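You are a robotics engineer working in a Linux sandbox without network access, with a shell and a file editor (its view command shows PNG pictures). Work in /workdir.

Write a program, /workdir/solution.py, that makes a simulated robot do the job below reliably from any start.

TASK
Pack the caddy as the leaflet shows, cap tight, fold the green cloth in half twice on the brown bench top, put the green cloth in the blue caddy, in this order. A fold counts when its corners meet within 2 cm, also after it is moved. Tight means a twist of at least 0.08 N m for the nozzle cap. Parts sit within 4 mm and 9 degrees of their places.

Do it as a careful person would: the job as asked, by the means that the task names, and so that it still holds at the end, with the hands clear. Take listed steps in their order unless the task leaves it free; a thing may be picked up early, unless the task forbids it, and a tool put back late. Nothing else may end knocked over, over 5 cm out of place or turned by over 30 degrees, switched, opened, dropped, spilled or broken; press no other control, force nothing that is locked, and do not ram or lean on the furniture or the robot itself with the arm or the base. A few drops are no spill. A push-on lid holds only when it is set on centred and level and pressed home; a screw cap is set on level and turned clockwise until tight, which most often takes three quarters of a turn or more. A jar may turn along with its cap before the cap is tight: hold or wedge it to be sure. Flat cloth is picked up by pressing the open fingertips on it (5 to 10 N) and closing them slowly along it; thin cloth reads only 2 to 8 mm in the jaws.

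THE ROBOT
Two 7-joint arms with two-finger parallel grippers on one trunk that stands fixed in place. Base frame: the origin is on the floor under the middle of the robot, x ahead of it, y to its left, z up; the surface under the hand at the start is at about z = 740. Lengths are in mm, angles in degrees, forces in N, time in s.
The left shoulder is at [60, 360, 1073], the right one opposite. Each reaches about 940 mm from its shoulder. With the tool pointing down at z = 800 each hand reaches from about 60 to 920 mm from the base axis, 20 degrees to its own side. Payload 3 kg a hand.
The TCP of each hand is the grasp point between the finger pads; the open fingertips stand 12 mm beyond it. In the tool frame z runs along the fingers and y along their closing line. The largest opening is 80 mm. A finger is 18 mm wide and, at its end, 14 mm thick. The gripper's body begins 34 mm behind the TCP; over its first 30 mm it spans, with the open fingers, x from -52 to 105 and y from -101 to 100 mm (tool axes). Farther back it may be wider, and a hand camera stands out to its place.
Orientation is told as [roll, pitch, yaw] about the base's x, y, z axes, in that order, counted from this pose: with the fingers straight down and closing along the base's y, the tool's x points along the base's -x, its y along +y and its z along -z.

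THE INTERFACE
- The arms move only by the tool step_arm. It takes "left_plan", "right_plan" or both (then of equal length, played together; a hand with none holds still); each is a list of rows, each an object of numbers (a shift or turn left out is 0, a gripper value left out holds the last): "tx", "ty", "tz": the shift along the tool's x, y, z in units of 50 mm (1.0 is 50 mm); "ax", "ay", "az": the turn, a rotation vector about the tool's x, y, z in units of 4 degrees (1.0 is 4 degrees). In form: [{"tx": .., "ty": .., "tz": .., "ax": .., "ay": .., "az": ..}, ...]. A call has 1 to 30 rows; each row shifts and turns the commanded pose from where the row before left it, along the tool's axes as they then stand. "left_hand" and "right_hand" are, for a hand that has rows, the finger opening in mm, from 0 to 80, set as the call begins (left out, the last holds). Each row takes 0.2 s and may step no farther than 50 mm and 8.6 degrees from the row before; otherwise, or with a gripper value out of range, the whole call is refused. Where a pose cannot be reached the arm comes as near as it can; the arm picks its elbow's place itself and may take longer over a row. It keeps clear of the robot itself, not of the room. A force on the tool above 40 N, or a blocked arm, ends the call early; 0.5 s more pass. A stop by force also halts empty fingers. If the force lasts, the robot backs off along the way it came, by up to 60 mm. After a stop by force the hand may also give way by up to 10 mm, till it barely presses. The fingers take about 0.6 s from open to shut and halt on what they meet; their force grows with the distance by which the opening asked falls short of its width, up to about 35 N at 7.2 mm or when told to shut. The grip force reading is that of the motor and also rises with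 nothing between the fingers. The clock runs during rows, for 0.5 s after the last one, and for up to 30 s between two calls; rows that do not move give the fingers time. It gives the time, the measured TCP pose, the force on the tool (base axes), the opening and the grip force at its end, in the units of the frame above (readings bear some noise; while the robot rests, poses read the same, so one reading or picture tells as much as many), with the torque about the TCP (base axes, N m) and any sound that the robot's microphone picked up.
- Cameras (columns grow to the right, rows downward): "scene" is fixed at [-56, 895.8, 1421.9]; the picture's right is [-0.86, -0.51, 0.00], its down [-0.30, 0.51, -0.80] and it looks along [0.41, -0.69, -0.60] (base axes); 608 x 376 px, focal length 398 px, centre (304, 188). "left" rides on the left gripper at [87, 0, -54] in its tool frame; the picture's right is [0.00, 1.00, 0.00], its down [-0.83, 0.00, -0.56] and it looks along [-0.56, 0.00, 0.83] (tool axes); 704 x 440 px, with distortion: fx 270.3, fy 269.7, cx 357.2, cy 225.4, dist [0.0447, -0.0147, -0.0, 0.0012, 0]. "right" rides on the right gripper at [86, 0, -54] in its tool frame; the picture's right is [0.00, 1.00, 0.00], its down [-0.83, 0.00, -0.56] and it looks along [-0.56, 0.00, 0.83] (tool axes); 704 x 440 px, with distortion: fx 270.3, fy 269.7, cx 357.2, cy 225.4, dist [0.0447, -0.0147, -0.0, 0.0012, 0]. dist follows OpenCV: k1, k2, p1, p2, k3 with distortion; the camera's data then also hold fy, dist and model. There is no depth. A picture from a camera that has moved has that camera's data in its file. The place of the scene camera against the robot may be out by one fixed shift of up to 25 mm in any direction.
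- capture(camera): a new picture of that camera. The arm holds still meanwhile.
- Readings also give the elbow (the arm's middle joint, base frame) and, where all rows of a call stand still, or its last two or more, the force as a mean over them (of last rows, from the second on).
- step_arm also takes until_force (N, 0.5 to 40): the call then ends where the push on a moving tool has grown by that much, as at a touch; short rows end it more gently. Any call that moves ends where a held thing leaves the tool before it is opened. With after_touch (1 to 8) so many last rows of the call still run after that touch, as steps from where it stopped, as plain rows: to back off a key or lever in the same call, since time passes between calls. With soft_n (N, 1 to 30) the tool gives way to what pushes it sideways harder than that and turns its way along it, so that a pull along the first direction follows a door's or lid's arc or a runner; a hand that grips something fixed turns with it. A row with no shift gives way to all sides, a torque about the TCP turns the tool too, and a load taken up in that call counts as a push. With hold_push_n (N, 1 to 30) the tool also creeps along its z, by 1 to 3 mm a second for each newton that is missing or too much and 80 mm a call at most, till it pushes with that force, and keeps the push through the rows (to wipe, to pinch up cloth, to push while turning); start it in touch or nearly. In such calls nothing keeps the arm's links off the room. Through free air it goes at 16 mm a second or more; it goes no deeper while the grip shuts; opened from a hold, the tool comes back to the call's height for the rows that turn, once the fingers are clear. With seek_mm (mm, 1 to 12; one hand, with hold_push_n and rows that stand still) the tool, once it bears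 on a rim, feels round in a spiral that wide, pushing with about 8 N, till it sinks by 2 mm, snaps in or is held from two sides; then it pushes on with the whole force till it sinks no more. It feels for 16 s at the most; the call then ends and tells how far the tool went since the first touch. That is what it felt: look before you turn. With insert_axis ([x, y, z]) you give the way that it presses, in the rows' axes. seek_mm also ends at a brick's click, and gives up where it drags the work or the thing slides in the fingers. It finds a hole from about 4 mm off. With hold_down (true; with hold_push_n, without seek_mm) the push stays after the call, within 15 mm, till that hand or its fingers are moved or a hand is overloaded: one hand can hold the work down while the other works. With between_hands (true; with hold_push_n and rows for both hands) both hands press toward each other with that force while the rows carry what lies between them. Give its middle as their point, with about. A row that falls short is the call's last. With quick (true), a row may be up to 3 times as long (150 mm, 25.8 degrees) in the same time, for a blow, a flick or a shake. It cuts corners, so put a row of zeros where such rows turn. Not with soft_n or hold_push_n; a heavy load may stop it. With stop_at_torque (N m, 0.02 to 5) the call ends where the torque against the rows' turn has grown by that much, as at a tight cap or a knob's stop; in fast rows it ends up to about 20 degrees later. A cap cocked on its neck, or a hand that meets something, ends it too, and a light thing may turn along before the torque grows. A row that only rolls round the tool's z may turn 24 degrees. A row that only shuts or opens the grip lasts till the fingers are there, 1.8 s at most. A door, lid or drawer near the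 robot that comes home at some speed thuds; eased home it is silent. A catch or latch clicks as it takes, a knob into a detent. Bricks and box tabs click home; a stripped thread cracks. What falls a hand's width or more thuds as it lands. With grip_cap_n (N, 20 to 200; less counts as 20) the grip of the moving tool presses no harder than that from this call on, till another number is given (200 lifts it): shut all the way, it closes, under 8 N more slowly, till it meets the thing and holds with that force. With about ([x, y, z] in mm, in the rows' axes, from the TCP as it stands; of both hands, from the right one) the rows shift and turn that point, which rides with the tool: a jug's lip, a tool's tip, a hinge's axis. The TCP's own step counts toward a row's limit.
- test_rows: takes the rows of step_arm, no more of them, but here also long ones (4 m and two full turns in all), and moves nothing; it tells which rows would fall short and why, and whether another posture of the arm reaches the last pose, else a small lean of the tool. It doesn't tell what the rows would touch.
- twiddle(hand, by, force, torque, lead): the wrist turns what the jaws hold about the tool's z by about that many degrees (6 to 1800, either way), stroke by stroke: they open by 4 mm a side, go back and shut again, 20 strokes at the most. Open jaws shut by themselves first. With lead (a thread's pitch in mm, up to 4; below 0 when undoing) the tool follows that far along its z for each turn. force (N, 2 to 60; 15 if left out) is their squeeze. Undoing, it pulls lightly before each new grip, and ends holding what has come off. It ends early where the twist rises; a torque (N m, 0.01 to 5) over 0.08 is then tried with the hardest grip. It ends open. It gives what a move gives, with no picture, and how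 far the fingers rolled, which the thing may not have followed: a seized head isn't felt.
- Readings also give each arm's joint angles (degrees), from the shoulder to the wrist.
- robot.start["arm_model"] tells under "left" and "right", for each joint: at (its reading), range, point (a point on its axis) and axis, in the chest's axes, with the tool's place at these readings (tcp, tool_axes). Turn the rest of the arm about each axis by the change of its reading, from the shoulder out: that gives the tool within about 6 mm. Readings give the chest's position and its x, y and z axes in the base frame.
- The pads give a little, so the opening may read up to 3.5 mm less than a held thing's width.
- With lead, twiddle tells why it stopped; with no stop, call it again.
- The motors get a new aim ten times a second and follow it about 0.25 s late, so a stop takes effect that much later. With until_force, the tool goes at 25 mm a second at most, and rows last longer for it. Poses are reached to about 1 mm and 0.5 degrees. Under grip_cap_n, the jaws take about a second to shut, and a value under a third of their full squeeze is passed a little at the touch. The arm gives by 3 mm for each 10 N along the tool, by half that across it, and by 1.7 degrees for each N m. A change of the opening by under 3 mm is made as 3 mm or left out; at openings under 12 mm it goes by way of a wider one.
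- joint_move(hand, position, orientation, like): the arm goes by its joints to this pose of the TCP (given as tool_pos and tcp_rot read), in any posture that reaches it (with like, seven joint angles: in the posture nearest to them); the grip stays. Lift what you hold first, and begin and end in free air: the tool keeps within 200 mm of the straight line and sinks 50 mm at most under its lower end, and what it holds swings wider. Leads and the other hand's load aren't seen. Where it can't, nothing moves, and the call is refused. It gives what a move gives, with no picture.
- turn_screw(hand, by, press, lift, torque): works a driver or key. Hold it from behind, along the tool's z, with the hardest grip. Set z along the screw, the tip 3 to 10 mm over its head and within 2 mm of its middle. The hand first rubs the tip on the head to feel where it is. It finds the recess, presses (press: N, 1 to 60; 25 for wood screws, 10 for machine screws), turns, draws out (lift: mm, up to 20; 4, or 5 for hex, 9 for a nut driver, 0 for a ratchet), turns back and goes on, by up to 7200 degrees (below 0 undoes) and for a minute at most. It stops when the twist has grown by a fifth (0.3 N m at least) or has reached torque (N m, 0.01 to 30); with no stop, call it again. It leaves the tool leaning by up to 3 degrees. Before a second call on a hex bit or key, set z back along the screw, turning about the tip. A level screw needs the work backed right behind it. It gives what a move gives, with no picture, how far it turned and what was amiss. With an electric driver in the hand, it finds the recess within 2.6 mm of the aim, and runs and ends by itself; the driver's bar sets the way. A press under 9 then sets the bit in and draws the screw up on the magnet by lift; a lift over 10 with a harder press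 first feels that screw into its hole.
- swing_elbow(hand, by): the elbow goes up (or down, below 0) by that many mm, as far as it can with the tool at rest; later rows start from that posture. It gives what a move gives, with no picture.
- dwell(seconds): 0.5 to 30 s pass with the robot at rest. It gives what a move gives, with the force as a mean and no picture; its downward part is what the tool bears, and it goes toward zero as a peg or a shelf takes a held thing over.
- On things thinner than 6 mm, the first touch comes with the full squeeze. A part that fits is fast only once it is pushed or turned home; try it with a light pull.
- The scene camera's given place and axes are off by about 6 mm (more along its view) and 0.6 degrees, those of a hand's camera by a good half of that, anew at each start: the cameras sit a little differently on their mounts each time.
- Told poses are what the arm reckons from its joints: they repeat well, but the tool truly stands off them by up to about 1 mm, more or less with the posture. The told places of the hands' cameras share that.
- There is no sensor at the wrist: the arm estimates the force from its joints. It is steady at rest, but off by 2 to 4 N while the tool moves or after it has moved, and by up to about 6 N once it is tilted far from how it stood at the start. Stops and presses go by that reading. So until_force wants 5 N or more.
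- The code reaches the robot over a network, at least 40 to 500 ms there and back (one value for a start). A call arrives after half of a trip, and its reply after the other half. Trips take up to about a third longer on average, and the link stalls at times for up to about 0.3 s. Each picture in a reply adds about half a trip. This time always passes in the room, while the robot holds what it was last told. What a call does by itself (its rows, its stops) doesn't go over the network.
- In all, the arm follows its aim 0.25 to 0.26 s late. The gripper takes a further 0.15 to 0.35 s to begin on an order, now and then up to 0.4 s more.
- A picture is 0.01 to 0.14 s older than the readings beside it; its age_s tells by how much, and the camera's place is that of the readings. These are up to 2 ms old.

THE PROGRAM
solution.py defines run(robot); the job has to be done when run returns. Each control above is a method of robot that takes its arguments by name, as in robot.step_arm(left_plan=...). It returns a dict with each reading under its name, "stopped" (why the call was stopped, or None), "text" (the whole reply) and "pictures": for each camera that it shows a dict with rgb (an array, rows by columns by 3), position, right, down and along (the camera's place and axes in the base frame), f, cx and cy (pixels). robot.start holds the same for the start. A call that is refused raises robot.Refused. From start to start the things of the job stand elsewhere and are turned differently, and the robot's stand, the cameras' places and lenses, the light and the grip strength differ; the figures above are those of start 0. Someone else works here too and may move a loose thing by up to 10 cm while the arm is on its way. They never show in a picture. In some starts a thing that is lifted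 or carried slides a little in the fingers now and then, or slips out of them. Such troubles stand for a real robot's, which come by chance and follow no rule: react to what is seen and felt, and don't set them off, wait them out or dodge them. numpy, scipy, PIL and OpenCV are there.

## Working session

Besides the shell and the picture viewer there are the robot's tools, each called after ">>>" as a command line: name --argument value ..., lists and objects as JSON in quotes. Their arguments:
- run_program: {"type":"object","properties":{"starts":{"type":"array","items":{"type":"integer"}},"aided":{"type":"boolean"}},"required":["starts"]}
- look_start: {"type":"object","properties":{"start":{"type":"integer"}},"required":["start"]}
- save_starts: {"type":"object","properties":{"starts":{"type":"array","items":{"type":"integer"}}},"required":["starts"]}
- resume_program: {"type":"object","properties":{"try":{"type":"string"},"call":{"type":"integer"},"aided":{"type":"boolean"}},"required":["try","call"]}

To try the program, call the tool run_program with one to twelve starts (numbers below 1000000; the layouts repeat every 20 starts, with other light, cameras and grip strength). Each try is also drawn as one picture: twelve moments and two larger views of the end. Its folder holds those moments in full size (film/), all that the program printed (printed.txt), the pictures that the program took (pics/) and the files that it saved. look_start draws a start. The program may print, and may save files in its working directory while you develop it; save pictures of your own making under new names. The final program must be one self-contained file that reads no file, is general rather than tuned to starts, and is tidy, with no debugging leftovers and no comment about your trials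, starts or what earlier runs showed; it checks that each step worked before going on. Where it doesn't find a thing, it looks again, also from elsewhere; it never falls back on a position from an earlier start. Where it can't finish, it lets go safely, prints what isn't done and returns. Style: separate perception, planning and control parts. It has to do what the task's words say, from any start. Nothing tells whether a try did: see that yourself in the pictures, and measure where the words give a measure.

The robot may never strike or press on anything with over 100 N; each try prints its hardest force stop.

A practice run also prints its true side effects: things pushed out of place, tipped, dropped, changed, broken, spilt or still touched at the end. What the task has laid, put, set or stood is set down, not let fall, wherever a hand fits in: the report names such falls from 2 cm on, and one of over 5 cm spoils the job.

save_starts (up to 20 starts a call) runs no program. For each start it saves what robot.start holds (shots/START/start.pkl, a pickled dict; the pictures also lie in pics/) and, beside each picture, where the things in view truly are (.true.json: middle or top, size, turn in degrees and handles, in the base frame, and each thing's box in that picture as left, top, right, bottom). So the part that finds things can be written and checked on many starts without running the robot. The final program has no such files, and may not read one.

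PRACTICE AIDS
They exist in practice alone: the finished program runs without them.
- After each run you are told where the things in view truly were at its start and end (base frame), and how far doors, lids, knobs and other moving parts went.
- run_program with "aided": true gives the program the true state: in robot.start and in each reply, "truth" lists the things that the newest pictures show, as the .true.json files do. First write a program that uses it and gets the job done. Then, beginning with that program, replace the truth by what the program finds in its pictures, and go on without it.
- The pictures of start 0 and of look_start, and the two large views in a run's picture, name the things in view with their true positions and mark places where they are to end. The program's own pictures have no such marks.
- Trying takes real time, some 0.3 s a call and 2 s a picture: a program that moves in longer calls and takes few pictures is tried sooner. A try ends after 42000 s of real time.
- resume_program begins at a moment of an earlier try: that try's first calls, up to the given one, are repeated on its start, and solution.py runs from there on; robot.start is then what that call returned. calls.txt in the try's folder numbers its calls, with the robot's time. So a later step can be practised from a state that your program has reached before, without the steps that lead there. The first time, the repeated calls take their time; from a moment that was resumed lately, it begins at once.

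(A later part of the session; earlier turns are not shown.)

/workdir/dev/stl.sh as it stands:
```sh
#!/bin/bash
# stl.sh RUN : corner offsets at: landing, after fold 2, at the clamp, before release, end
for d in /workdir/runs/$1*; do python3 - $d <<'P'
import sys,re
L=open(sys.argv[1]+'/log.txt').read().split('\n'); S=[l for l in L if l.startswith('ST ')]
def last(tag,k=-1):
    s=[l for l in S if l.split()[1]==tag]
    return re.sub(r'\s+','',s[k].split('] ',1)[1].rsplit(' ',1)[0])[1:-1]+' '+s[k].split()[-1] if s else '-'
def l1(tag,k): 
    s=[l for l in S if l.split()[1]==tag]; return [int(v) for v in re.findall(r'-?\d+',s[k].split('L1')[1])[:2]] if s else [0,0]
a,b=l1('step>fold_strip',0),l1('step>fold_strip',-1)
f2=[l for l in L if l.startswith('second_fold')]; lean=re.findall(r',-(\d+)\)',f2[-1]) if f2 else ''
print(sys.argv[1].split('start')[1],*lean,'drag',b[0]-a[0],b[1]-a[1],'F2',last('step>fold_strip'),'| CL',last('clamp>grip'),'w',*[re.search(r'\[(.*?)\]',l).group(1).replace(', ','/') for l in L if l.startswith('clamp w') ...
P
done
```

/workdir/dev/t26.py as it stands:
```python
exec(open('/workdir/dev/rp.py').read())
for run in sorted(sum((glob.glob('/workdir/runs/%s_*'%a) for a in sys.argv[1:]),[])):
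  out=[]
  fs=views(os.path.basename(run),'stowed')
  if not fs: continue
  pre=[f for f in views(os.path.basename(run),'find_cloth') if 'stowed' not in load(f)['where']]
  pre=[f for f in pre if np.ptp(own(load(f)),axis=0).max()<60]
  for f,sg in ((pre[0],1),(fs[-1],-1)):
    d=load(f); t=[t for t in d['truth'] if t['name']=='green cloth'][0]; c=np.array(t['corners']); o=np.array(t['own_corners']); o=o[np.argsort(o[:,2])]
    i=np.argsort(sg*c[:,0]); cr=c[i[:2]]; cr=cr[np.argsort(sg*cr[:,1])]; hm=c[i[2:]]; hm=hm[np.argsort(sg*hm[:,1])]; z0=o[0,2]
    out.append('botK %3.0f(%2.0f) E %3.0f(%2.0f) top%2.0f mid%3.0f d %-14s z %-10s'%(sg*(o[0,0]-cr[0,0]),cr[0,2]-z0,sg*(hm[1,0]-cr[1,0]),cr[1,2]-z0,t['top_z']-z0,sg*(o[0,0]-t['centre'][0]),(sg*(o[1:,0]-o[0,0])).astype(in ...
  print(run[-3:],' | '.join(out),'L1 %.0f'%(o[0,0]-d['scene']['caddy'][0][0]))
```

```bash
cd /workdir && ls runs | tail -30; grep -v "^   #" runs/052_start640/log.txt | cut -c1-260 | tail -40
```

```text
049_start597
049_start600
049_start603
049_start607
049_start614
050_start620
050_start621
050_start623
050_start624
050_start625
050_start626
050_start627
050_start629
050_start630
050_start632
050_start634
050_start635
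051_start627
052_start640
052_start642
052_start644
052_start645
052_start646
052_start647
052_start651
052_start652
052_start654
052_start656
052_start657
052_start658
ST clamp_overhang>shove L1 [606, 277, 741] [[6, -1, 2], [-5, 0, 3], [-9, 5, 6]] 16.6
ST clamp_overhang>shove L1 [606, 277, 741] [[6, -1, 2], [-5, 0, 3], [-9, 5, 6]] 16.6
ST shove>touch_down L1 [606, 277, 741] [[6, -1, 2], [-5, 0, 3], [-9, 4, 6]] 16.3
ST clamp_overhang>shove L1 [425, 444, 741] [[-6, 1, 2], [5, -1, 3], [8, -6, 6]] 16.2
ST shove>withdraw L1 [425, 444, 741] [[-7, 1, 2], [4, -1, 3], [8, -6, 6]] 17.0
find_cloth size [213.5 165.1] full 0.98 centre [520.2 366.5] head 179.3 err [[-1, 2]] own [[433, 438, 747], [429, 443, 744], [418, 445, 743], [425, 444, 741]] SPREAD 17.0 [[-7, 1, 2], [4, -1, 3], [8, -6, 6]] [0.3s]
shoves c21 right (89,27)->(90,27) to [314. 368.   0.] 180 [0.2s]
ST clamp_overhang>shove L1 [425, 444, 741] [[-7, 1, 2], [4, -1, 3], [8, -6, 6]] 17.0
ST clamp_overhang>shove L1 [425, 444, 741] [[-7, 1, 2], [4, -1, 3], [8, -6, 6]] 17.0
ST shove>touch_down L1 [425, 444, 741] [[-7, 1, 2], [4, -1, 3], [7, -6, 6]] 16.2
ST clamp_overhang>shove L1 [222, 446, 731] [[-6, 0, -1], [3, -1, 8], [5, -6, 17]] 21.9
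ST shove>withdraw L1 [222, 446, 729] [[-4, 1, -1], [3, -1, 9], [4, -6, 19]] 22.6
find_cloth size [193.8 165.8] full 0.94 centre [323.5 371.9] head -178.5 err [[0, 6]] own [[226, 440, 748], [225, 445, 738], [218, 447, 728], [222, 446, 729]] SPREAD 22.6 [[4, -1, 1], [7, -2, 10], [8, -7, 20]] [0.3s]
shoves c7 right (91,0)->(90,0) to [309. 367.   0.] -180 [0.4s]
ST clamp_overhang>shove L1 [222, 446, 729] [[-4, 1, -1], [3, -1, 9], [4, -6, 19]] 22.6
ST clamp_overhang>shove L1 [222, 446, 729] [[-4, 1, -2], [3, -1, 9], [5, -6, 19]] 23.9
ST shove>touch_down L1 [221, 446, 732] [[-5, 1, -1], [4, -1, 8], [6, -5, 16]] 21.1
ST clamp_overhang>shove L1 [220, 444, 729] [[-5, 1, -2], [3, -1, 9], [4, -5, 18]] 22.7
ST shove>withdraw L1 [224, 444, 724] [[-4, 1, -2], [-1, -1, 14], [0, -6, 24]] 27.2
find_cloth size [191.5 166.9] full 0.93 centre [320.3 367.5] head -179.5 err [[0, 6]] own [[224, 438, 748], [223, 443, 738], [220, 445, 722], [224, 444, 724]] SPREAD 27.2 [[4, -1, 2], [3, -2, 16], [4, -7, 26]] [0.2s]
ST clamp>play L1 [224, 444, 724] [[-4, 1, -2], [-1, -1, 14], [0, -6, 24]] 27.2
!! clamp Trouble the cloth is not where it was
== RECOVER
ST recover>grip L1 [224, 444, 724] [[-4, 1, -2], [-1, -1, 14], [0, -6, 24]] 27.2
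ST recover>withdraw L1 [224, 444, 724] [[-4, 1, -2], [-1, -1, 14], [0, -6, 24]] 27.2
ST recover>withdraw L1 [224, 444, 724] [[-4, 1, -2], [-1, -1, 14], [0, -6, 24]] 27.2
find_cloth size [192.5 166.4] full 0.93 centre [319.7 367.7] head -179.6 err [[-1, 6]] own [[224, 438, 748], [223, 443, 738], [220, 445, 722], [224, 444, 724]] SPREAD 27.2 [[4, -1, 2], [3, -2, 16], [4, -7, 26]] [0.3s]
ST clamp>play L1 [224, 444, 724] [[-4, 1, -2], [-1, -1, 14], [0, -6, 24]] 27.2
!! clamp Trouble the cloth is not where it was
== RECOVER
ST recover>grip L1 [224, 444, 724] [[-4, 1, -2], [-1, -1, 14], [0, -6, 24]] 27.2
ST recover>withdraw L1 [224, 444, 724] [[-4, 1, -2], [-1, -1, 14], [0, -6, 24]] 27.2
ST recover>withdraw L1 [224, 444, 724] [[-4, 1, -2], [-1, -1, 14], [0, -6, 24]] 27.2
find_cloth size [191.8 166.9] full 0.92 centre [320.1 367.4] head -179.5 err [[-1, 6]] own [[224, 438, 748], [223, 443, 738], [220, 445, 722], [224, 444, 724]] SPREAD 27.2 [[4, -1, 2], [3, -2, 16], [4, -7, 26]] [0.3s]
ST clamp>play L1 [224, 444, 724] [[-4, 1, -2], [-1, -1, 14], [0, -6, 24]] 27.2
!! clamp Trouble the cloth is not where it was
== RECOVER
ST recover>grip L1 [224, 444, 724] [[-4, 1, -2], [-1, -1, 14], [0, -6, 24]] 27.2
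ST recover>withdraw L1 [224, 444, 724] [[-4, 1, -2], [-1, -1, 14], [0, -6, 24]] 27.2
ST recover>withdraw L1 [224, 444, 724] [[-4, 1, -2], [-1, -1, 14], [0, -6, 24]] 27.2
```

```bash
cd /workdir && for s in 621 623 624 625 626 627 629 630 632 634 635; do echo == $s; grep "^ST" runs/050_start$s/log.txt | tail -6 | cut -c4-110; done
```

```text
== 621
clamp>play L1 [387, 405, 740] [[-6, 2, 0], [-15, 2, 5], [-23, 6, 2]] 23.9
clamp>grip L1 [387, 400, 749] [[-8, 2, 1], [-16, 3, 5], [-24, 8, 4]] 25.6
stow>play L1 [662, 0, 999] [[0, 2, 7], [2, -3, 16], [-1, 0, 23]] 23.0
stow>play L1 [509, 0, 779] [[0, 2, 7], [2, -3, 16], [-1, -1, 23]] 23.0
stow>grip L1 [504, -8, 778] [[1, 1, 6], [6, 8, 11], [8, 4, 21]] 22.8
stow>play L1 [482, -3, 747] [[-2, 2, 1], [-1, 8, 6], [-16, 6, 6]] 18.1
== 623
clamp>play L1 [323, 343, 729] [[-4, 3, -2], [-8, 5, 2], [-1, 5, 10]] 12.5
clamp>grip L1 [319, 339, 749] [[-5, 4, 3], [-7, 6, 5], [1, 7, 5]] 10.5
stow>play L1 [612, -8, 1011] [[1, 2, 5], [1, 3, 8], [2, 9, 2]] 9.4
stow>play L1 [457, -8, 791] [[0, 2, 5], [1, 4, 8], [2, 10, 2]] 10.4
stow>grip L1 [452, -1, 781] [[1, 3, 4], [4, 7, 6], [5, 13, -5]] 14.8
stow>play L1 [423, 5, 747] [[1, 3, 2], [0, 5, 4], [15, 9, 6]] 18.5
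== 624
clamp>play L1 [272, 427, 725] [[-3, 1, -2], [0, -3, 18], [-5, 0, 6]] 20.6
clamp>grip L1 [267, 421, 751] [[-6, 3, 3], [6, 1, 3], [-3, 4, 4]] 12.2
stow>play L1 [561, -55, 1023] [[1, 2, 3], [2, 7, -6], [2, 5, 3]] 10.3
stow>play L1 [407, -57, 802] [[1, 3, 3], [3, 7, -6], [2, 5, 3]] 10.0
stow>grip L1 [405, -61, 796] [[3, -2, 6], [6, 9, -7], [5, 3, 0]] 17.3
stow>play L1 [355, -48, 747] [[-1, -5, 1], [24, 4, 8], [12, 0, 3]] 27.5
== 625
clamp>play L1 [327, 343, 735] [[-5, 1, -1], [-11, 3, 2], [-5, -1, 9]] 11.6
clamp>grip L1 [326, 341, 750] [[-6, 1, 2], [-11, 3, 4], [-4, 0, 3]] 12.1
stow>play L1 [611, -50, 1007] [[1, 1, 4], [1, 2, 10], [2, 2, 2]] 10.2
stow>play L1 [456, -49, 788] [[1, 1, 3], [1, 2, 9], [2, 2, 1]] 9.3
stow>grip L1 [450, -49, 782] [[2, 2, 2], [4, 4, 6], [5, 2, -2]] 8.3
stow>play L1 [410, -48, 747] [[9, 2, 2], [8, 4, 3], [21, 4, 7]] 22.5
== 626
clamp>play L1 [335, 350, 739] [[-6, 0, -1], [-19, 6, -5], [-16, 1, -1]] 20.5
clamp>grip L1 [335, 346, 750] [[-8, 0, 0], [-23, 6, 3], [-19, 2, 4]] 24.0
stow>play L1 [612, 54, 994] [[0, 0, 8], [0, 1, 23], [2, -2, 20]] 23.0
stow>play L1 [457, 56, 774] [[1, 0, 8], [1, 2, 23], [3, -2, 21]] 23.1
stow>grip L1 [452, 55, 771] [[1, 0, 6], [1, 5, 21], [7, 6, 18]] 21.6
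stow>play L1 [437, 58, 747] [[-2, 1, 2], [-13, 7, 3], [-7, 7, 5]] 15.1
== 627
clamp>play L1 [278, 401, 736] [[-5, 0, -1], [-13, -12, 3], [-4, -11, 13]] 17.9
clamp>grip L1 [278, 398, 753] [[-5, 1, 1], [-13, -11, -1], [-4, -9, -1]] 17.1
stow>play L1 [564, -88, 1012] [[1, -1, 3], [2, -15, 3], [2, -9, -4]] 15.4
stow>play L1 [410, -88, 791] [[1, -1, 4], [1, -15, 3], [2, -9, -3]] 15.3
stow>grip L1 [405, -84, 781] [[2, 3, 1], [8, -8, 2], [3, -1, -10]] 14.8
stow>play L1 [359, -81, 747] [[15, 3, 2], [17, -8, 4], [30, -4, 5]] 30.7
== 629
clamp>play L1 [326, 344, 733] [[-6, 0, -2], [-9, 1, 3], [-5, -3, 7]] 9.5
clamp>grip L1 [324, 339, 750] [[-7, 1, 1], [-9, 2, 3], [-4, -1, 3]] 9.7
stow>play L1 [611, -102, 1010] [[1, -1, 4], [2, -1, 7], [3, -1, 1]] 7.3
stow>play L1 [457, -101, 790] [[1, -1, 4], [2, 0, 6], [3, -1, 1]] 6.3
stow>grip L1 [452, -100, 781] [[2, 2, 2], [4, 5, 4], [5, 4, -1]] 7.5
stow>play L1 [420, -97, 747] [[2, 2, 1], [4, 5, 3], [15, 5, 7]] 17.3
== 630
clamp>play L1 [382, 395, 737] [[-5, 2, -1], [-12, 8, -2], [-15, 2, -3]] 15.4
clamp>grip L1 [382, 391, 751] [[-6, 3, 1], [-14, 10, 5], [-17, 5, 5]] 18.4
stow>play L1 [661, -103, 1004] [[0, 2, 7], [1, 6, 15], [2, -3, 16]] 16.4
stow>play L1 [507, -104, 785] [[1, 2, 6], [2, 6, 15], [2, -3, 16]] 16.4
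stow>grip L1 [502, -107, 778] [[2, 1, 6], [2, 8, 14], [14, 0, 21]] 25.2
stow>play L1 [478, -102, 747] [[-1, 2, 2], [-4, 9, 3], [-5, 6, 5]] 10.3
== 632
clamp>play L1 [277, 426, 735] [[-5, -1, -1], [0, 1, 15], [-6, 4, 3]] 16.9
clamp>grip L1 [277, 422, 753] [[-7, 0, 1], [1, 3, 4], [-6, 5, 4]] 9.1
stow>play L1 [561, 0, 1013] [[1, 1, 3], [3, 7, -2], [2, 5, 5]] 8.1
stow>play L1 [407, -1, 793] [[0, 1, 3], [3, 7, -2], [1, 5, 5]] 8.4
stow>grip L1 [401, -3, 786] [[1, 2, 3], [7, 1, 2], [4, 6, 3]] 7.8
stow>play L1 [364, 2, 747] [[5, 2, 2], [17, 1, 8], [9, 5, 4]] 18.8
== 634
clamp>play L1 [435, 342, 739] [[-10, -2, -3], [-14, -10, 4], [-17, -4, 1]] 17.7
clamp>grip L1 [435, 338, 754] [[-11, -2, 0], [-14, -9, 0], [-18, -4, 1]] 18.5
stow>play L1 [712, -44, 1007] [[1, -7, 8], [2, -14, 7], [1, -12, 12]] 17.0
stow>play L1 [559, -44, 788] [[1, -6, 7], [2, -14, 6], [1, -11, 12]] 16.3
stow>grip L1 [555, -46, 781] [[2, -5, 9], [10, -7, 12], [5, -6, 15]] 17.1
stow>play L1 [526, -42, 747] [[-4, -1, 1], [3, -1, 7], [-6, 0, 4]] 9.5
== 635
clamp>play L1 [385, 404, 739] [[-6, 0, 0], [-16, 7, -3], [-14, 2, 0]] 17.7
clamp>grip L1 [385, 400, 751] [[-7, 1, 1], [-18, 9, 5], [-17, 4, 5]] 20.7
stow>play L1 [663, 47, 1002] [[0, 0, 5], [0, 3, 17], [2, -4, 15]] 17.3
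stow>play L1 [509, 48, 782] [[0, 1, 6], [0, 3, 18], [2, -3, 15]] 18.2
stow>grip L1 [504, 40, 780] [[2, 0, 5], [4, 7, 16], [10, 8, 15]] 19.7
stow>play L1 [478, 46, 747] [[0, 1, 2], [-8, 7, 3], [-5, 6, 5]] 11.0
```

```bash
cd /workdir && cat dev/t25.py; python3 dev/t25.py 050; python3 dev/t25.py 049; python3 dev/t25.py 052;  grep -h FOLD1 runs/050_start6*/log.txt | sed 's/.*FOLD1//' | cut -c1-40 | paste - - - -
```

```text
exec(open('/workdir/dev/rp.py').read())
for run in sorted(glob.glob('/workdir/runs/%s_*'%sys.argv[1])):
  out=[];k=0
  for f in sorted(glob.glob(run+'/v*.pkl')):
    d=load(f)
    if ('far_corners' in d['where'] and d['cam']=='left') or ('find_cloth' in d['where'] and k):
        t=[t for t in d['truth'] if t['name']=='green cloth'][0]; c=np.array(t['corners']); o=np.array(t['own_corners']); o=o[np.argsort(o[:,2])]
        near=c[np.argsort(c[:,0])[:2]]; near=near[np.argsort(near[:,1])]; r=d['reading']; k+=1
        if 'far_corners' in d['where']:
            out.append('tcp%4.0f z%2.0f hem%3.0f%3.0f L1 %3.0f bot %3.0f(%2.0f) %3.0f(%2.0f)'%(r['right_tool_pos'][0]-o[0,0],r['right_tool_pos'][2]-740,*(o[2:,2]-r['right_tool_pos'][2]),o[0,0],o[0,0]-near[0,0],near[0,2]-740,o[0,0]-near[1,0],near[1,2]-740))
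        else:
            out.append('L1 %3.0f bot %3.0f(%2.0f) %3.0f(%2.0f) top%2.0f d %s'%(o[0,0],o[0,0]-near[0,0],near[0,2]-740,o[0,0]-near[1,0],near[1,2]-740,t['top_z']-740,(o[2:,0]-o[0,0]).astype(int))); break
  print(run[-3:],' | '.join(out))
620 tcp-109 z93 hem-11 12 L1 575 bot 194( 1) 195(14) | tcp -48 z46 hem-11 12 L1 577 bot 180(16) 178(21) | L1 593 bot 175( 2) 152(15) top38 d [ 6 18]
621 tcp-104 z88 hem 16 17 L1 698 bot 192( 2) 193(14) | tcp -53 z41 hem 16 18 L1 699 bot 186(14) 178(15) | L1 707 bot 173( 3) 166( 7) top33 d [23 14]
623 tcp-112 z92 hem 14 18 L1 688 bot 211( 5) 205(18) | tcp -56 z46 hem 14 17 L1 687 bot 190(14) 179(10) | L1 701 bot 188(14) 158(12) top25 d [ 6 -5]
624 tcp-111 z88 hem  8 10 L1 633 bot 210( 4) 201(19) | tcp -56 z40 hem  8 11 L1 632 bot 193( 2) 187(16) | L1 646 bot 193( 1) 185(19) top21 d [ 3 -9]
625 tcp-111 z92 hem 12 16 L1 688 bot 211( 1) 206(17) | tcp -56 z45 hem 11 15 L1 688 bot 193( 1) 185(18) | L1 698 bot 188(12) 190(11) top28 d [12  4]
626 tcp-110 z93 hem 12 14 L1 684 bot 202(17) 196(23) | tcp -58 z45 hem 13 15 L1 684 bot 186(16) 181(15) | L1 689 bot 172( 7) 159( 7) top28 d [ 7 16]
627 tcp-109 z90 hem  8 11 L1 632 bot 211( 3) 200(16) | tcp -54 z42 hem  8 12 L1 632 bot 192( 9) 178(19) | L1 643 bot 189(12) 175(22) top30 d [12  2]
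629 tcp-108 z92 hem 15 20 L1 685 bot 208( 8) 200(20) | tcp -56 z46 hem 14 19 L1 685 bot 190(10) 169(24) | L1 696 bot 187( 9) 141(25) top25 d [9 5]
630 tcp-113 z90 hem 11 13 L1 703 bot 209( 6) 203(23) | tcp -60 z43 hem 12 14 L1 704 bot 189(11) 185(13) | L1 716 bot 177(21) 169( 7) top29 d [14 16]
632 tcp-116 z90 hem  7  8 L1 636 bot 209( 5) 206(18) | tcp -56 z43 hem  7  9 L1 638 bot 189( 9) 184(23) | L1 659 bot 187( 9) 200(10) top29 d [ 5 -3]
634 tcp-102 z89 hem 14 18 L1 744 bot 205( 5) 191(27) | tcp -50 z42 hem 14 18 L1 744 bot 189( 3) 177(14) | L1 750 bot 179(15) 162(17) top28 d [17 12]
635 tcp-108 z92 hem 16 17 L1 700 bot 204(16) 201(22) | tcp -53 z46 hem 15 17 L1 700 bot 186(14) 173(14) | L1 710 bot 175( 5) 170(16) top24 d [17 12]
564 tcp-119 z88 hem  1  6 L1 642 bot 214(17) 206(22) | tcp -63 z40 hem  2  6 L1 642 bot 189(12) 194(15) | L1 652 bot 190(12) 180(18) top21 d [  4 -12]
566 tcp-114 z92 hem 10 14 L1 689 bot 210( 4) 203(22) | tcp -68 z44 hem 10 15 L1 691 bot 192( 7) 183(17) | L1 709 bot 189(12) 169(22) top24 d [ 6 -2]
569 tcp-113 z93 hem 11 14 L1 687 bot 211( 3) 204(21) | tcp -71 z46 hem 10 14 L1 687 bot 193( 2) 196(14) | L1 702 bot 192( 6) 196(16) top26 d [ -1 -11]
570 tcp-116 z91 hem  9 15 L1 704 bot 210( 4) 205(21) | tcp -71 z44 hem  9 15 L1 704 bot 192( 5) 197(14) | L1 722 bot 190( 8) 203(16) top24 d [-1 -6]
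585 tcp-107 z93 hem 16 19 L1 684 bot 200(16) 202(16) | tcp -60 z46 hem 16 19 L1 684 bot 184(19) 186(11) | L1 685 bot 175( 6) 171(15) top26 d [11 20]
592 tcp-115 z93 hem  9 13 L1 640 bot 211( 2) 203(23) | tcp -56 z47 hem  9 12 L1 642 bot 183(16) 191( 8) | L1 661 bot 178(17) 206(10) top29 d [11  1]
595 tcp -98 z87 hem 14 14 L1 689 bot 186( 1) 186(14) | tcp -48 z40 hem 14 14 L1 690 bot 185( 3) 169(22) | L1 707 bot 177(12) 170(16) top29 d [ 5 18]
597 tcp-102 z89 hem 13 14 L1 676 bot 201( 6) 191(23) | tcp -56 z43 hem 13 14 L1 674 bot 184( 4) 169(18) | L1 683 bot 178( 8) 146(25) top31 d [21  6]
600 
603 tcp-114 z91 hem 11 15 L1 688 bot 209(10) 202(24) | tcp -55 z44 hem 11 15 L1 688 bot 191(12) 185(17) | L1 692 bot 192( 5) 184(22) top24 d [  5 -13]
607 tcp-115 z92 hem  2  8 L1 636 bot 209( 1) 200(16) | tcp -53 z45 hem  1  8 L1 636 bot 182(17) 167(14) | L1 627 bot 174(16) 122(15) top24 d [ 6 12]
614 tcp-113 z88 hem  8 12 L1 754 bot 209( 1) 208( 7) | tcp -63 z41 hem 10 12 L1 765 bot 189( 9) 193(22) | L1 778 bot 179(13) 183(23) top23 d [11 15]
640 tcp-125 z86 hem-64  9 L1 580 bot 206( 9) 209(13) | tcp -66 z44 hem-14  9 L1 580 bot 192( 5) 187(12) | L1 606 bot 191( 2) 191(13) top26 d [-5 -9]
642 tcp-115 z82 hem 15 16 L1 695 bot 206( 8) 199(20) | tcp -70 z40 hem 16 17 L1 696 bot 191( 4) 180(18) | L1 721 bot 187( 7) 170( 9) top28 d [-10   6]
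644 tcp-120 z88 hem  7 10 L1 633 bot 227(17) 210(12) | tcp -74 z45 hem  8 11 L1 633 bot 194(22) 188(12) | L1 664 bot 191( 6) 189(13) top32 d [-12 -27]
645 tcp-121 z88 hem 13 16 L1 687 bot 212( 1) 207(18) | tcp -79 z46 hem 13 16 L1 688 bot 194( 4) 190(14) | L1 720 bot 193( 4) 175(16) top21 d [-11 -16]
646 tcp-120 z88 hem 12 17 L1 688 bot 209( 6) 211(18) | tcp -70 z46 hem 14 18 L1 688 bot 190( 6) 188(19) | L1 718 bot 188( 8) 175(26) top26 d [1 2]
647 tcp-120 z83 hem  4  7 L1 630 bot 210( 1) 184(23) | tcp -72 z42 hem  4  6 L1 630 bot 187(16) 170(15) | L1 652 bot 185(16) 146(16) top28 d [ -7 -29]
651 tcp-115 z88 hem 16 19 L1 697 bot 207(11) 201(19) | tcp -76 z46 hem 16 19 L1 697 bot 192( 8) 180(14) | L1 727 bot 187( 6) 166(21) top22 d [-26  -3]
652 tcp-123 z84 hem 12 12 L1 635 bot 211( 3) 209(15) | tcp -74 z42 hem 12 12 L1 638 bot 192( 4) 187(18) | L1 671 bot 190( 4) 172(20) top24 d [-3 -4]
654 tcp-121 z89 hem 12 14 L1 752 bot 209( 5) 212(17) | tcp -72 z46 hem 13 15 L1 752 bot 191( 4) 192(18) | L1 785 bot 186( 3) 202(21) top22 d [-2 -6]
656 tcp-120 z85 hem -1 16 L1 634 bot 210( 1) 206(21) | tcp -72 z42 hem -0 17 L1 634 bot 193( 1) 197(14) | L1 652 bot 193( 1) 174(19) top20 d [-10 -16]
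657 tcp-119 z87 hem 12 16 L1 686 bot 210( 1) 208(14) | tcp -73 z46 hem 11 16 L1 686 bot 192( 7) 182(16) | L1 715 bot 190( 6) 162(19) top22 d [ -8 -19]
658 tcp-122 z84 hem 12 16 L1 635 bot 210( 1) 214(16) | tcp -74 z41 hem 13 17 L1 635 bot 195(22) 186(13) | L1 673 bot 191( 3) 206(14) top25 d [-14 -22]
 [[4, -2]] [0.3s]	 [[-2, -8], [7, -3]] [0.3s]	 [[-5, -7], [7, -3]] [0.3s]	 [[9, -5], [7, -1]] [0.3s]
 [[5, -5], [7, -1]] [0.2s]	 [[5, -5], [7, -1]] [0.3s]	 [[6, -4], [5, -3]] [0.3s]	 [[4, -3], [5, -4]] [0.3s]
 [[7, -4], [7, 0]] [0.4s]	 [[0, -4], [7, 0]] [0.3s]	 [[6, -4], [6, 0]] [0.4s]	 [[4, -3], [6, 0]] [0.4s]
 [[6, -3], [5, 1]] [0.4s]	 [[4, -3], [5, 1]] [0.3s]	 [[7, -3], [6, 1]] [0.3s]	 [[3, -4], [6, 0]] [0.3s]
 [[7, -4], [7, 0]] [0.3s]	 [[5, -4], [7, 0]] [0.2s]	 [[8, -1]] [0.4s]	 [[5, -7], [8, -1]] [0.3s]
 [[7, -4], [7, 1]] [0.3s]	 [[3, -4], [8, 2]] [0.3s]	 [[8, -7], [8, 1]] [0.3s]	 [[5, -7], [8, 2]] [0.3s]
 [[3, -8], [8, 2]] [0.3s]	 [[6, -4], [6, 1]] [0.3s]	 [[4, -4], [6, 1]] [0.2s]	 [[4, -5], [6, 1]] [0.3s]
```

```bash
cd /workdir && cat /tmp/m.py; cat dev/rp.py; python3 /tmp/m.py 050 624 625 627 623 630 635
```

```text
exec(open('/workdir/dev/ld.py').read())
ims=[]
for s in sys.argv[2:]:
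    fs=[f for f in sorted(glob.glob('runs/%s_start%s/v*.pkl'%(sys.argv[1],s))) if 'find_cloth' in load(f)['where']]
    d=rec(fs[-1]); v=d['view']; c=v.pixels(d['scene']['caddy']@COMPARTMENT).astype(int); im=np.uint8(v.rgb[...,::-1].clip(0,255))
    x,y=np.clip(c[0]-130,0,444),np.clip(c[1]-120,0,200); im=cv2.resize(im[y:y+240,x:x+260],None,fx=1.6,fy=1.6,interpolation=cv2.INTER_CUBIC); cv2.putText(im,s,(5,20),0,.7,(0,0,255),2); ims.append(im)
sheet(ims,4)
exec(open('/workdir/dev/ld.py').read())
import re
class RR: pass
dd=lambda T:'(%d,%d)'%(wrap(heading(T.R[:,1])-90),round(np.degrees(np.arctan2(-T.R[2,0],-T.R[2,2]))))
def sd(d,k): return 'NONE' if not d else 'c%.0f n%d %s '%(d[0].cost,len(d),np.round(d[0].label) if d[0].label else '')+' '.join('%s%.0f%s%s'%(h[0],r.cost,dd(r.way[k]),r.way[k].p.round().astype(int)) for h,r in d[0].routes.items())
def ss(s): return 'NONE' if not s else 'c%.0f %s %s->%s to %s %.0f'%(s[0].cost,s[0].hand,dd(s[0].route.way[1]),dd(s[0].route.way[-1]),s[0].after.p.round(),heading(s[0].after.R[:,0]))
def views(run,what): return [f for f in sorted(glob.glob('/workdir/runs/%s/v*.pkl'%run)) if what in load(f)['where']]
def own(d): return np.array([t for t in d['truth'] if t['name']=='green cloth'][0]['own_corners'])
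def folder(f,folds,ahead=X):
    d=rec(f); r=RR(); r.start=dict(d['reading']); r.start['arm_model']=load('/workdir/shots/0/start.pkl')['arm_model']; sc=Scene(); sc.poses.update(d['scene'])
    F=Folder(Body(r),sc); m=re.search(r'near=np.float64\(([\d.]+)\), left=np.float64\(([\d.]+)',open(os.path.dirname(f)+'/log.txt').read()); F.bench=Bench(*map(float,m.groups())); F.folds=folds
    top=TopView([d['view']],BENCH+2+folds); return F,Cloth(top,top.cloth_outline(F.bench)[0],ahead,F.bench),d
```

View /workdir/dev/v.png

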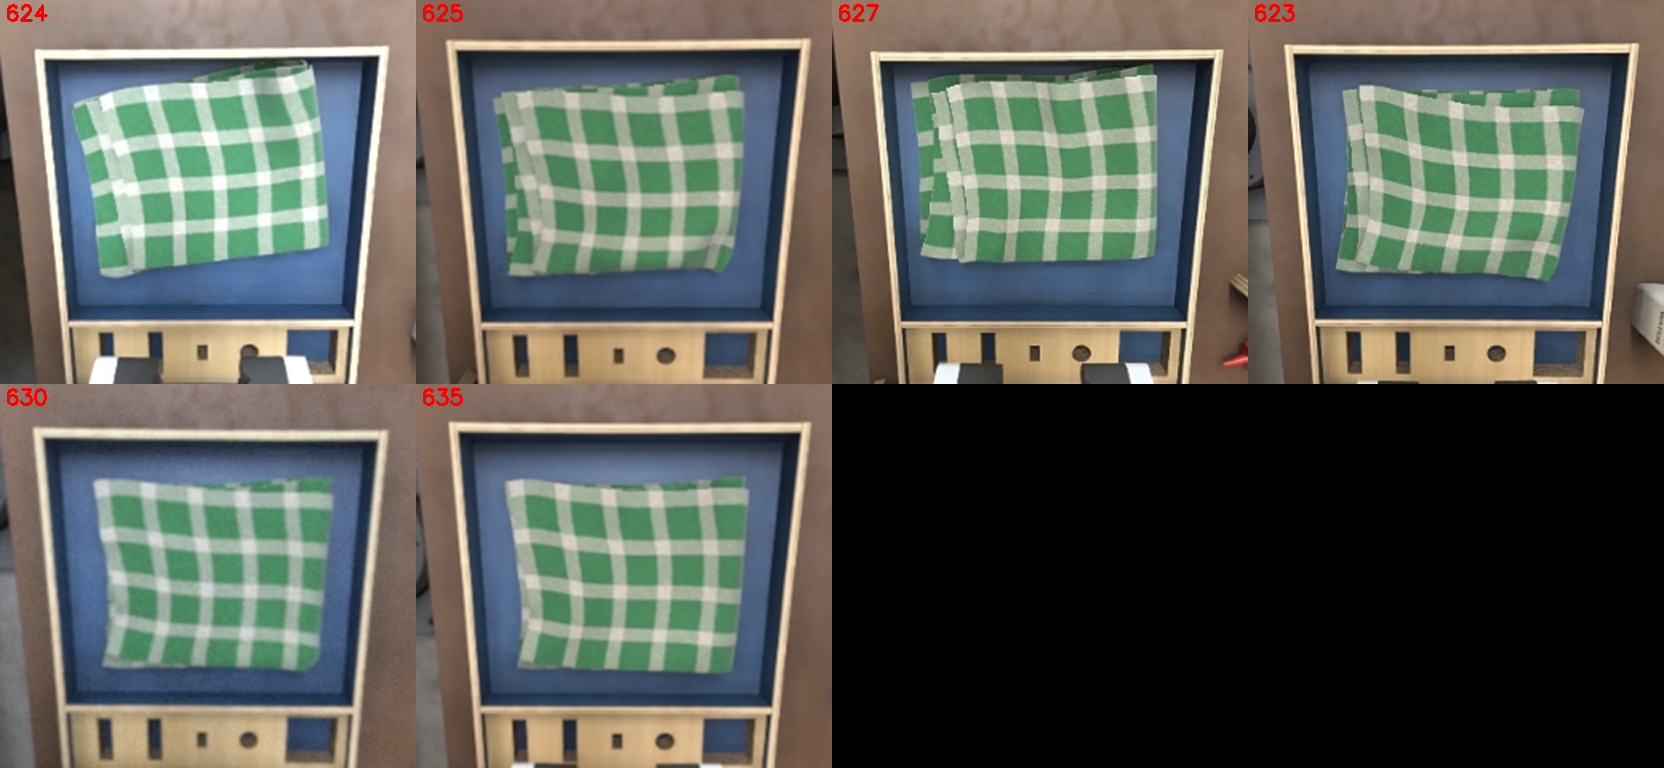

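```bash
cd /workdir && dev/stl.sh 052; python3 dev/t26.py 052; python3 /tmp/m.py 052 642 645 646 647 651 652 654 657; cat dev/x23.py dev/p.py
```

```text
640 drag 0 0 F2 [6,-1,2],[-5,0,3],[-9,5,6] 16.6 | CL - w 2.0/2.6 | END - sh 4
642 drag 25 -6 F2 [7,0,2],[-10,2,5],[6,5,10] 17.4 | CL [-7,-1,2],[8,-2,7],[-7,-2,2] 15.8 w 2.6/2.6 4.1/3.8 | END [-1,0,2],[27,-1,9],[4,0,7] 28.9 sh 3
644 drag 31 1 F2 [7,1,1],[-27,1,7],[-12,-3,3] 34.5 | CL - w 2.7/2.7 | END - sh 4
645 drag 32 -7 F2 [4,-3,2],[-11,-5,3],[-16,0,5] 20.4 | CL [5,-2,30],[-7,14,38],[-3,13,38] 41.1 w 2.6/2.6 3.8/3.8 | END - sh 3
646 drag 30 -1 F2 [7,0,2],[1,-3,3],[2,4,5] 7.3 | CL [-6,0,1],[0,5,4],[-1,2,4] 8.4 w 2.8/2.8 4.3/4.3 | END [-1,0,2],[9,8,3],[13,6,5] 15.5 sh 4
647 drag 22 -8 F2 [6,-3,2],[-29,7,7],[-7,2,3] 36.7 | CL [0,12,4],[-2,16,8],[-18,13,6] 23.0 w 2.4/2.4 5.2/3.8 | END [1,8,6],[25,9,17],[13,6,28] 31.5 sh 6
651 drag 30 -6 F2 [7,0,2],[-3,3,12],[-26,0,5] 33.1 | CL [-22,12,7],[-13,15,7],[6,19,8] 28.9 w 2.8/2.4 5.9/4.5 | END [-8,6,0],[3,10,10],[17,13,9] 27.5 sh 4
652 drag 33 -4 F2 [7,-3,2],[-4,3,16],[-3,-3,3] 18.8 | CL [-7,14,5],[2,16,8],[2,19,8] 20.7 w 2.7/2.4 3.6/4.2 | END [0,3,2],[18,5,6],[14,7,1] 19.6 sh 5
654 drag 33 9 F2 [7,0,2],[-2,-7,3],[-6,1,5] 13.4 | CL [-7,0,1],[2,6,3],[2,-1,2] 11.0 w 2.6/2.6 3.7/4.4 | END [9,4,2],[23,9,3],[30,9,5] 31.7 sh 3
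656 drag 18 -3 F2 [4,-3,2],[-16,-3,7],[-10,-5,6] 20.6 | CL - w 2.7/2.7 | END - sh 6
657 drag 29 -10 F2 [7,0,2],[-8,1,3],[-19,2,11] 27.6 | CL [-11,8,4],[3,13,6],[12,14,7] 24.0 w 2.7/2.4 5.8/4.1 | END [-2,4,8],[5,3,8],[9,1,15] 17.5 sh 4
658 drag 38 8 F2 [6,0,2],[-14,-5,11],[-22,-3,13] 30.2 | CL - w 2.6/2.6 | END - sh 4
642 botK 187( 6) E 199( 8) top27 mid 83 d [  7 -10   6]  z [ 2  5 10] | botK 188(16) E 193(13) top38 mid 97 d [  1  -4 -27]  z [2 7 9]    L1 -95
645 botK 193( 3) E 199(15) top20 mid 90 d [  4 -11 -16]  z [2 3 5]    | botK  48(16) E 175(17) top32 mid-40 d [144 120 131]  z [ 0  7 10] L1 37
646 botK 188( 7) E 189(25) top25 mid 89 d [7 1 2]        z [2 3 5]    | botK 194( 1) E 199(18) top24 mid103 d [  1  -9 -13]  z [2 3 5]    L1 -99
647 botK 185(15) E 194(15) top27 mid 74 d [  6  -7 -29]  z [2 3 7]    | botK 186(16) E 176(19) top28 mid 92 d [ -1 -25 -13]  z [ 6 17 28] L1 -93
651 botK 187( 5) E 198(20) top21 mid 85 d [  7 -26  -3]  z [ 2  5 12] | botK 188( 7) E 184(17) top24 mid 89 d [  8 -17  -3]  z [ 0  9 10] L1 -103
652 botK 190( 3) E 197(19) top23 mid 87 d [ 7 -3 -4]     z [ 2  3 16] | botK 194( 1) E 191(11) top29 mid102 d [-14   0 -18]  z [1 2 6]    L1 -108
654 botK 186( 2) E 199(20) top21 mid101 d [ 7 -2 -6]     z [2 3 5]    | botK 198( 0) E 211(14) top23 mid107 d [ -9 -23 -30]  z [2 3 5]    L1 -107
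657 botK 190( 5) E 199(18) top21 mid 83 d [  7  -8 -19]  z [ 2  3 11] | botK 192( 9) E 166(17) top41 mid 89 d [-5  2 -9]     z [ 8  8 15] L1 -122
# resume after the packet's clamp: variants of the laying
def lay(hand,clamp,lean,place,path):
    way = peel(hand, clamp, 45, ((0, 82, 0, 0), (35, 90, 0.3, 0.7), (100, 130, 1, 1), (160, 245, 1, 0.8)))
    y = peel(hand, clamp, lean, [(0, 0, 1, 0)])[0].p[1]
    way += [place @ Pose((x, y, z), turn(Y,-tip)@hem_up(hand, lean)) for x, z, tip in path]
    return way + wipe_off(way[-1], place.R @ -X)
def box_():
    t=[t for t in SPY.truth or [] if t['name']=='green cloth']
    if t: log('   BOX',(np.array(t[0]['corners'])-CP).round().astype(int).tolist(),'top',t[0]['top_z']-CP[2])
def _run(robot):
    body,scene=Body(robot),Scene(); run='050_start%d'%start_no()
    fs=sorted(f for f in os.listdir('/workdir/runs/'+run) if f.endswith('.pkl')); restore(run,int(fs[-1][1:4]),body,scene)
    F=Folder(body,scene); F.folds=2; caddy=scene.poses['caddy']; G['CP']=caddy@COMPARTMENT
    F.bench=Bench(caddy.p[0]-175,caddy.p[1]+658)
    place=caddy@Pose(COMPARTMENT+Y*(5-np.mean([body.aim[h].p[1] for h in HANDS])))
    ways={h:lay(h,body.aim[h],l,place,PATH) for h,l in zip(HANDS,(24,48))}
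    st('clamp'); n=len(PATH)
    F.play(ways,0,5,length=24,rest=2); box_()
    for k in range(5,4+n): F.play(ways,k,k+1,length=20); box_()
    body.grip(HANDS,18,rest=1); F.play(ways,4+n,length=12); box_()
    o=own(); i=IDX; print('END',(o[i[1:]]-o[i[0]])[:,:2].round().astype(int).tolist(),spr(o))
PATH=((70,250,60),(82,200,60),(80,165,60),(30,112,45),(-28,64,12),(-60,36,0))
```

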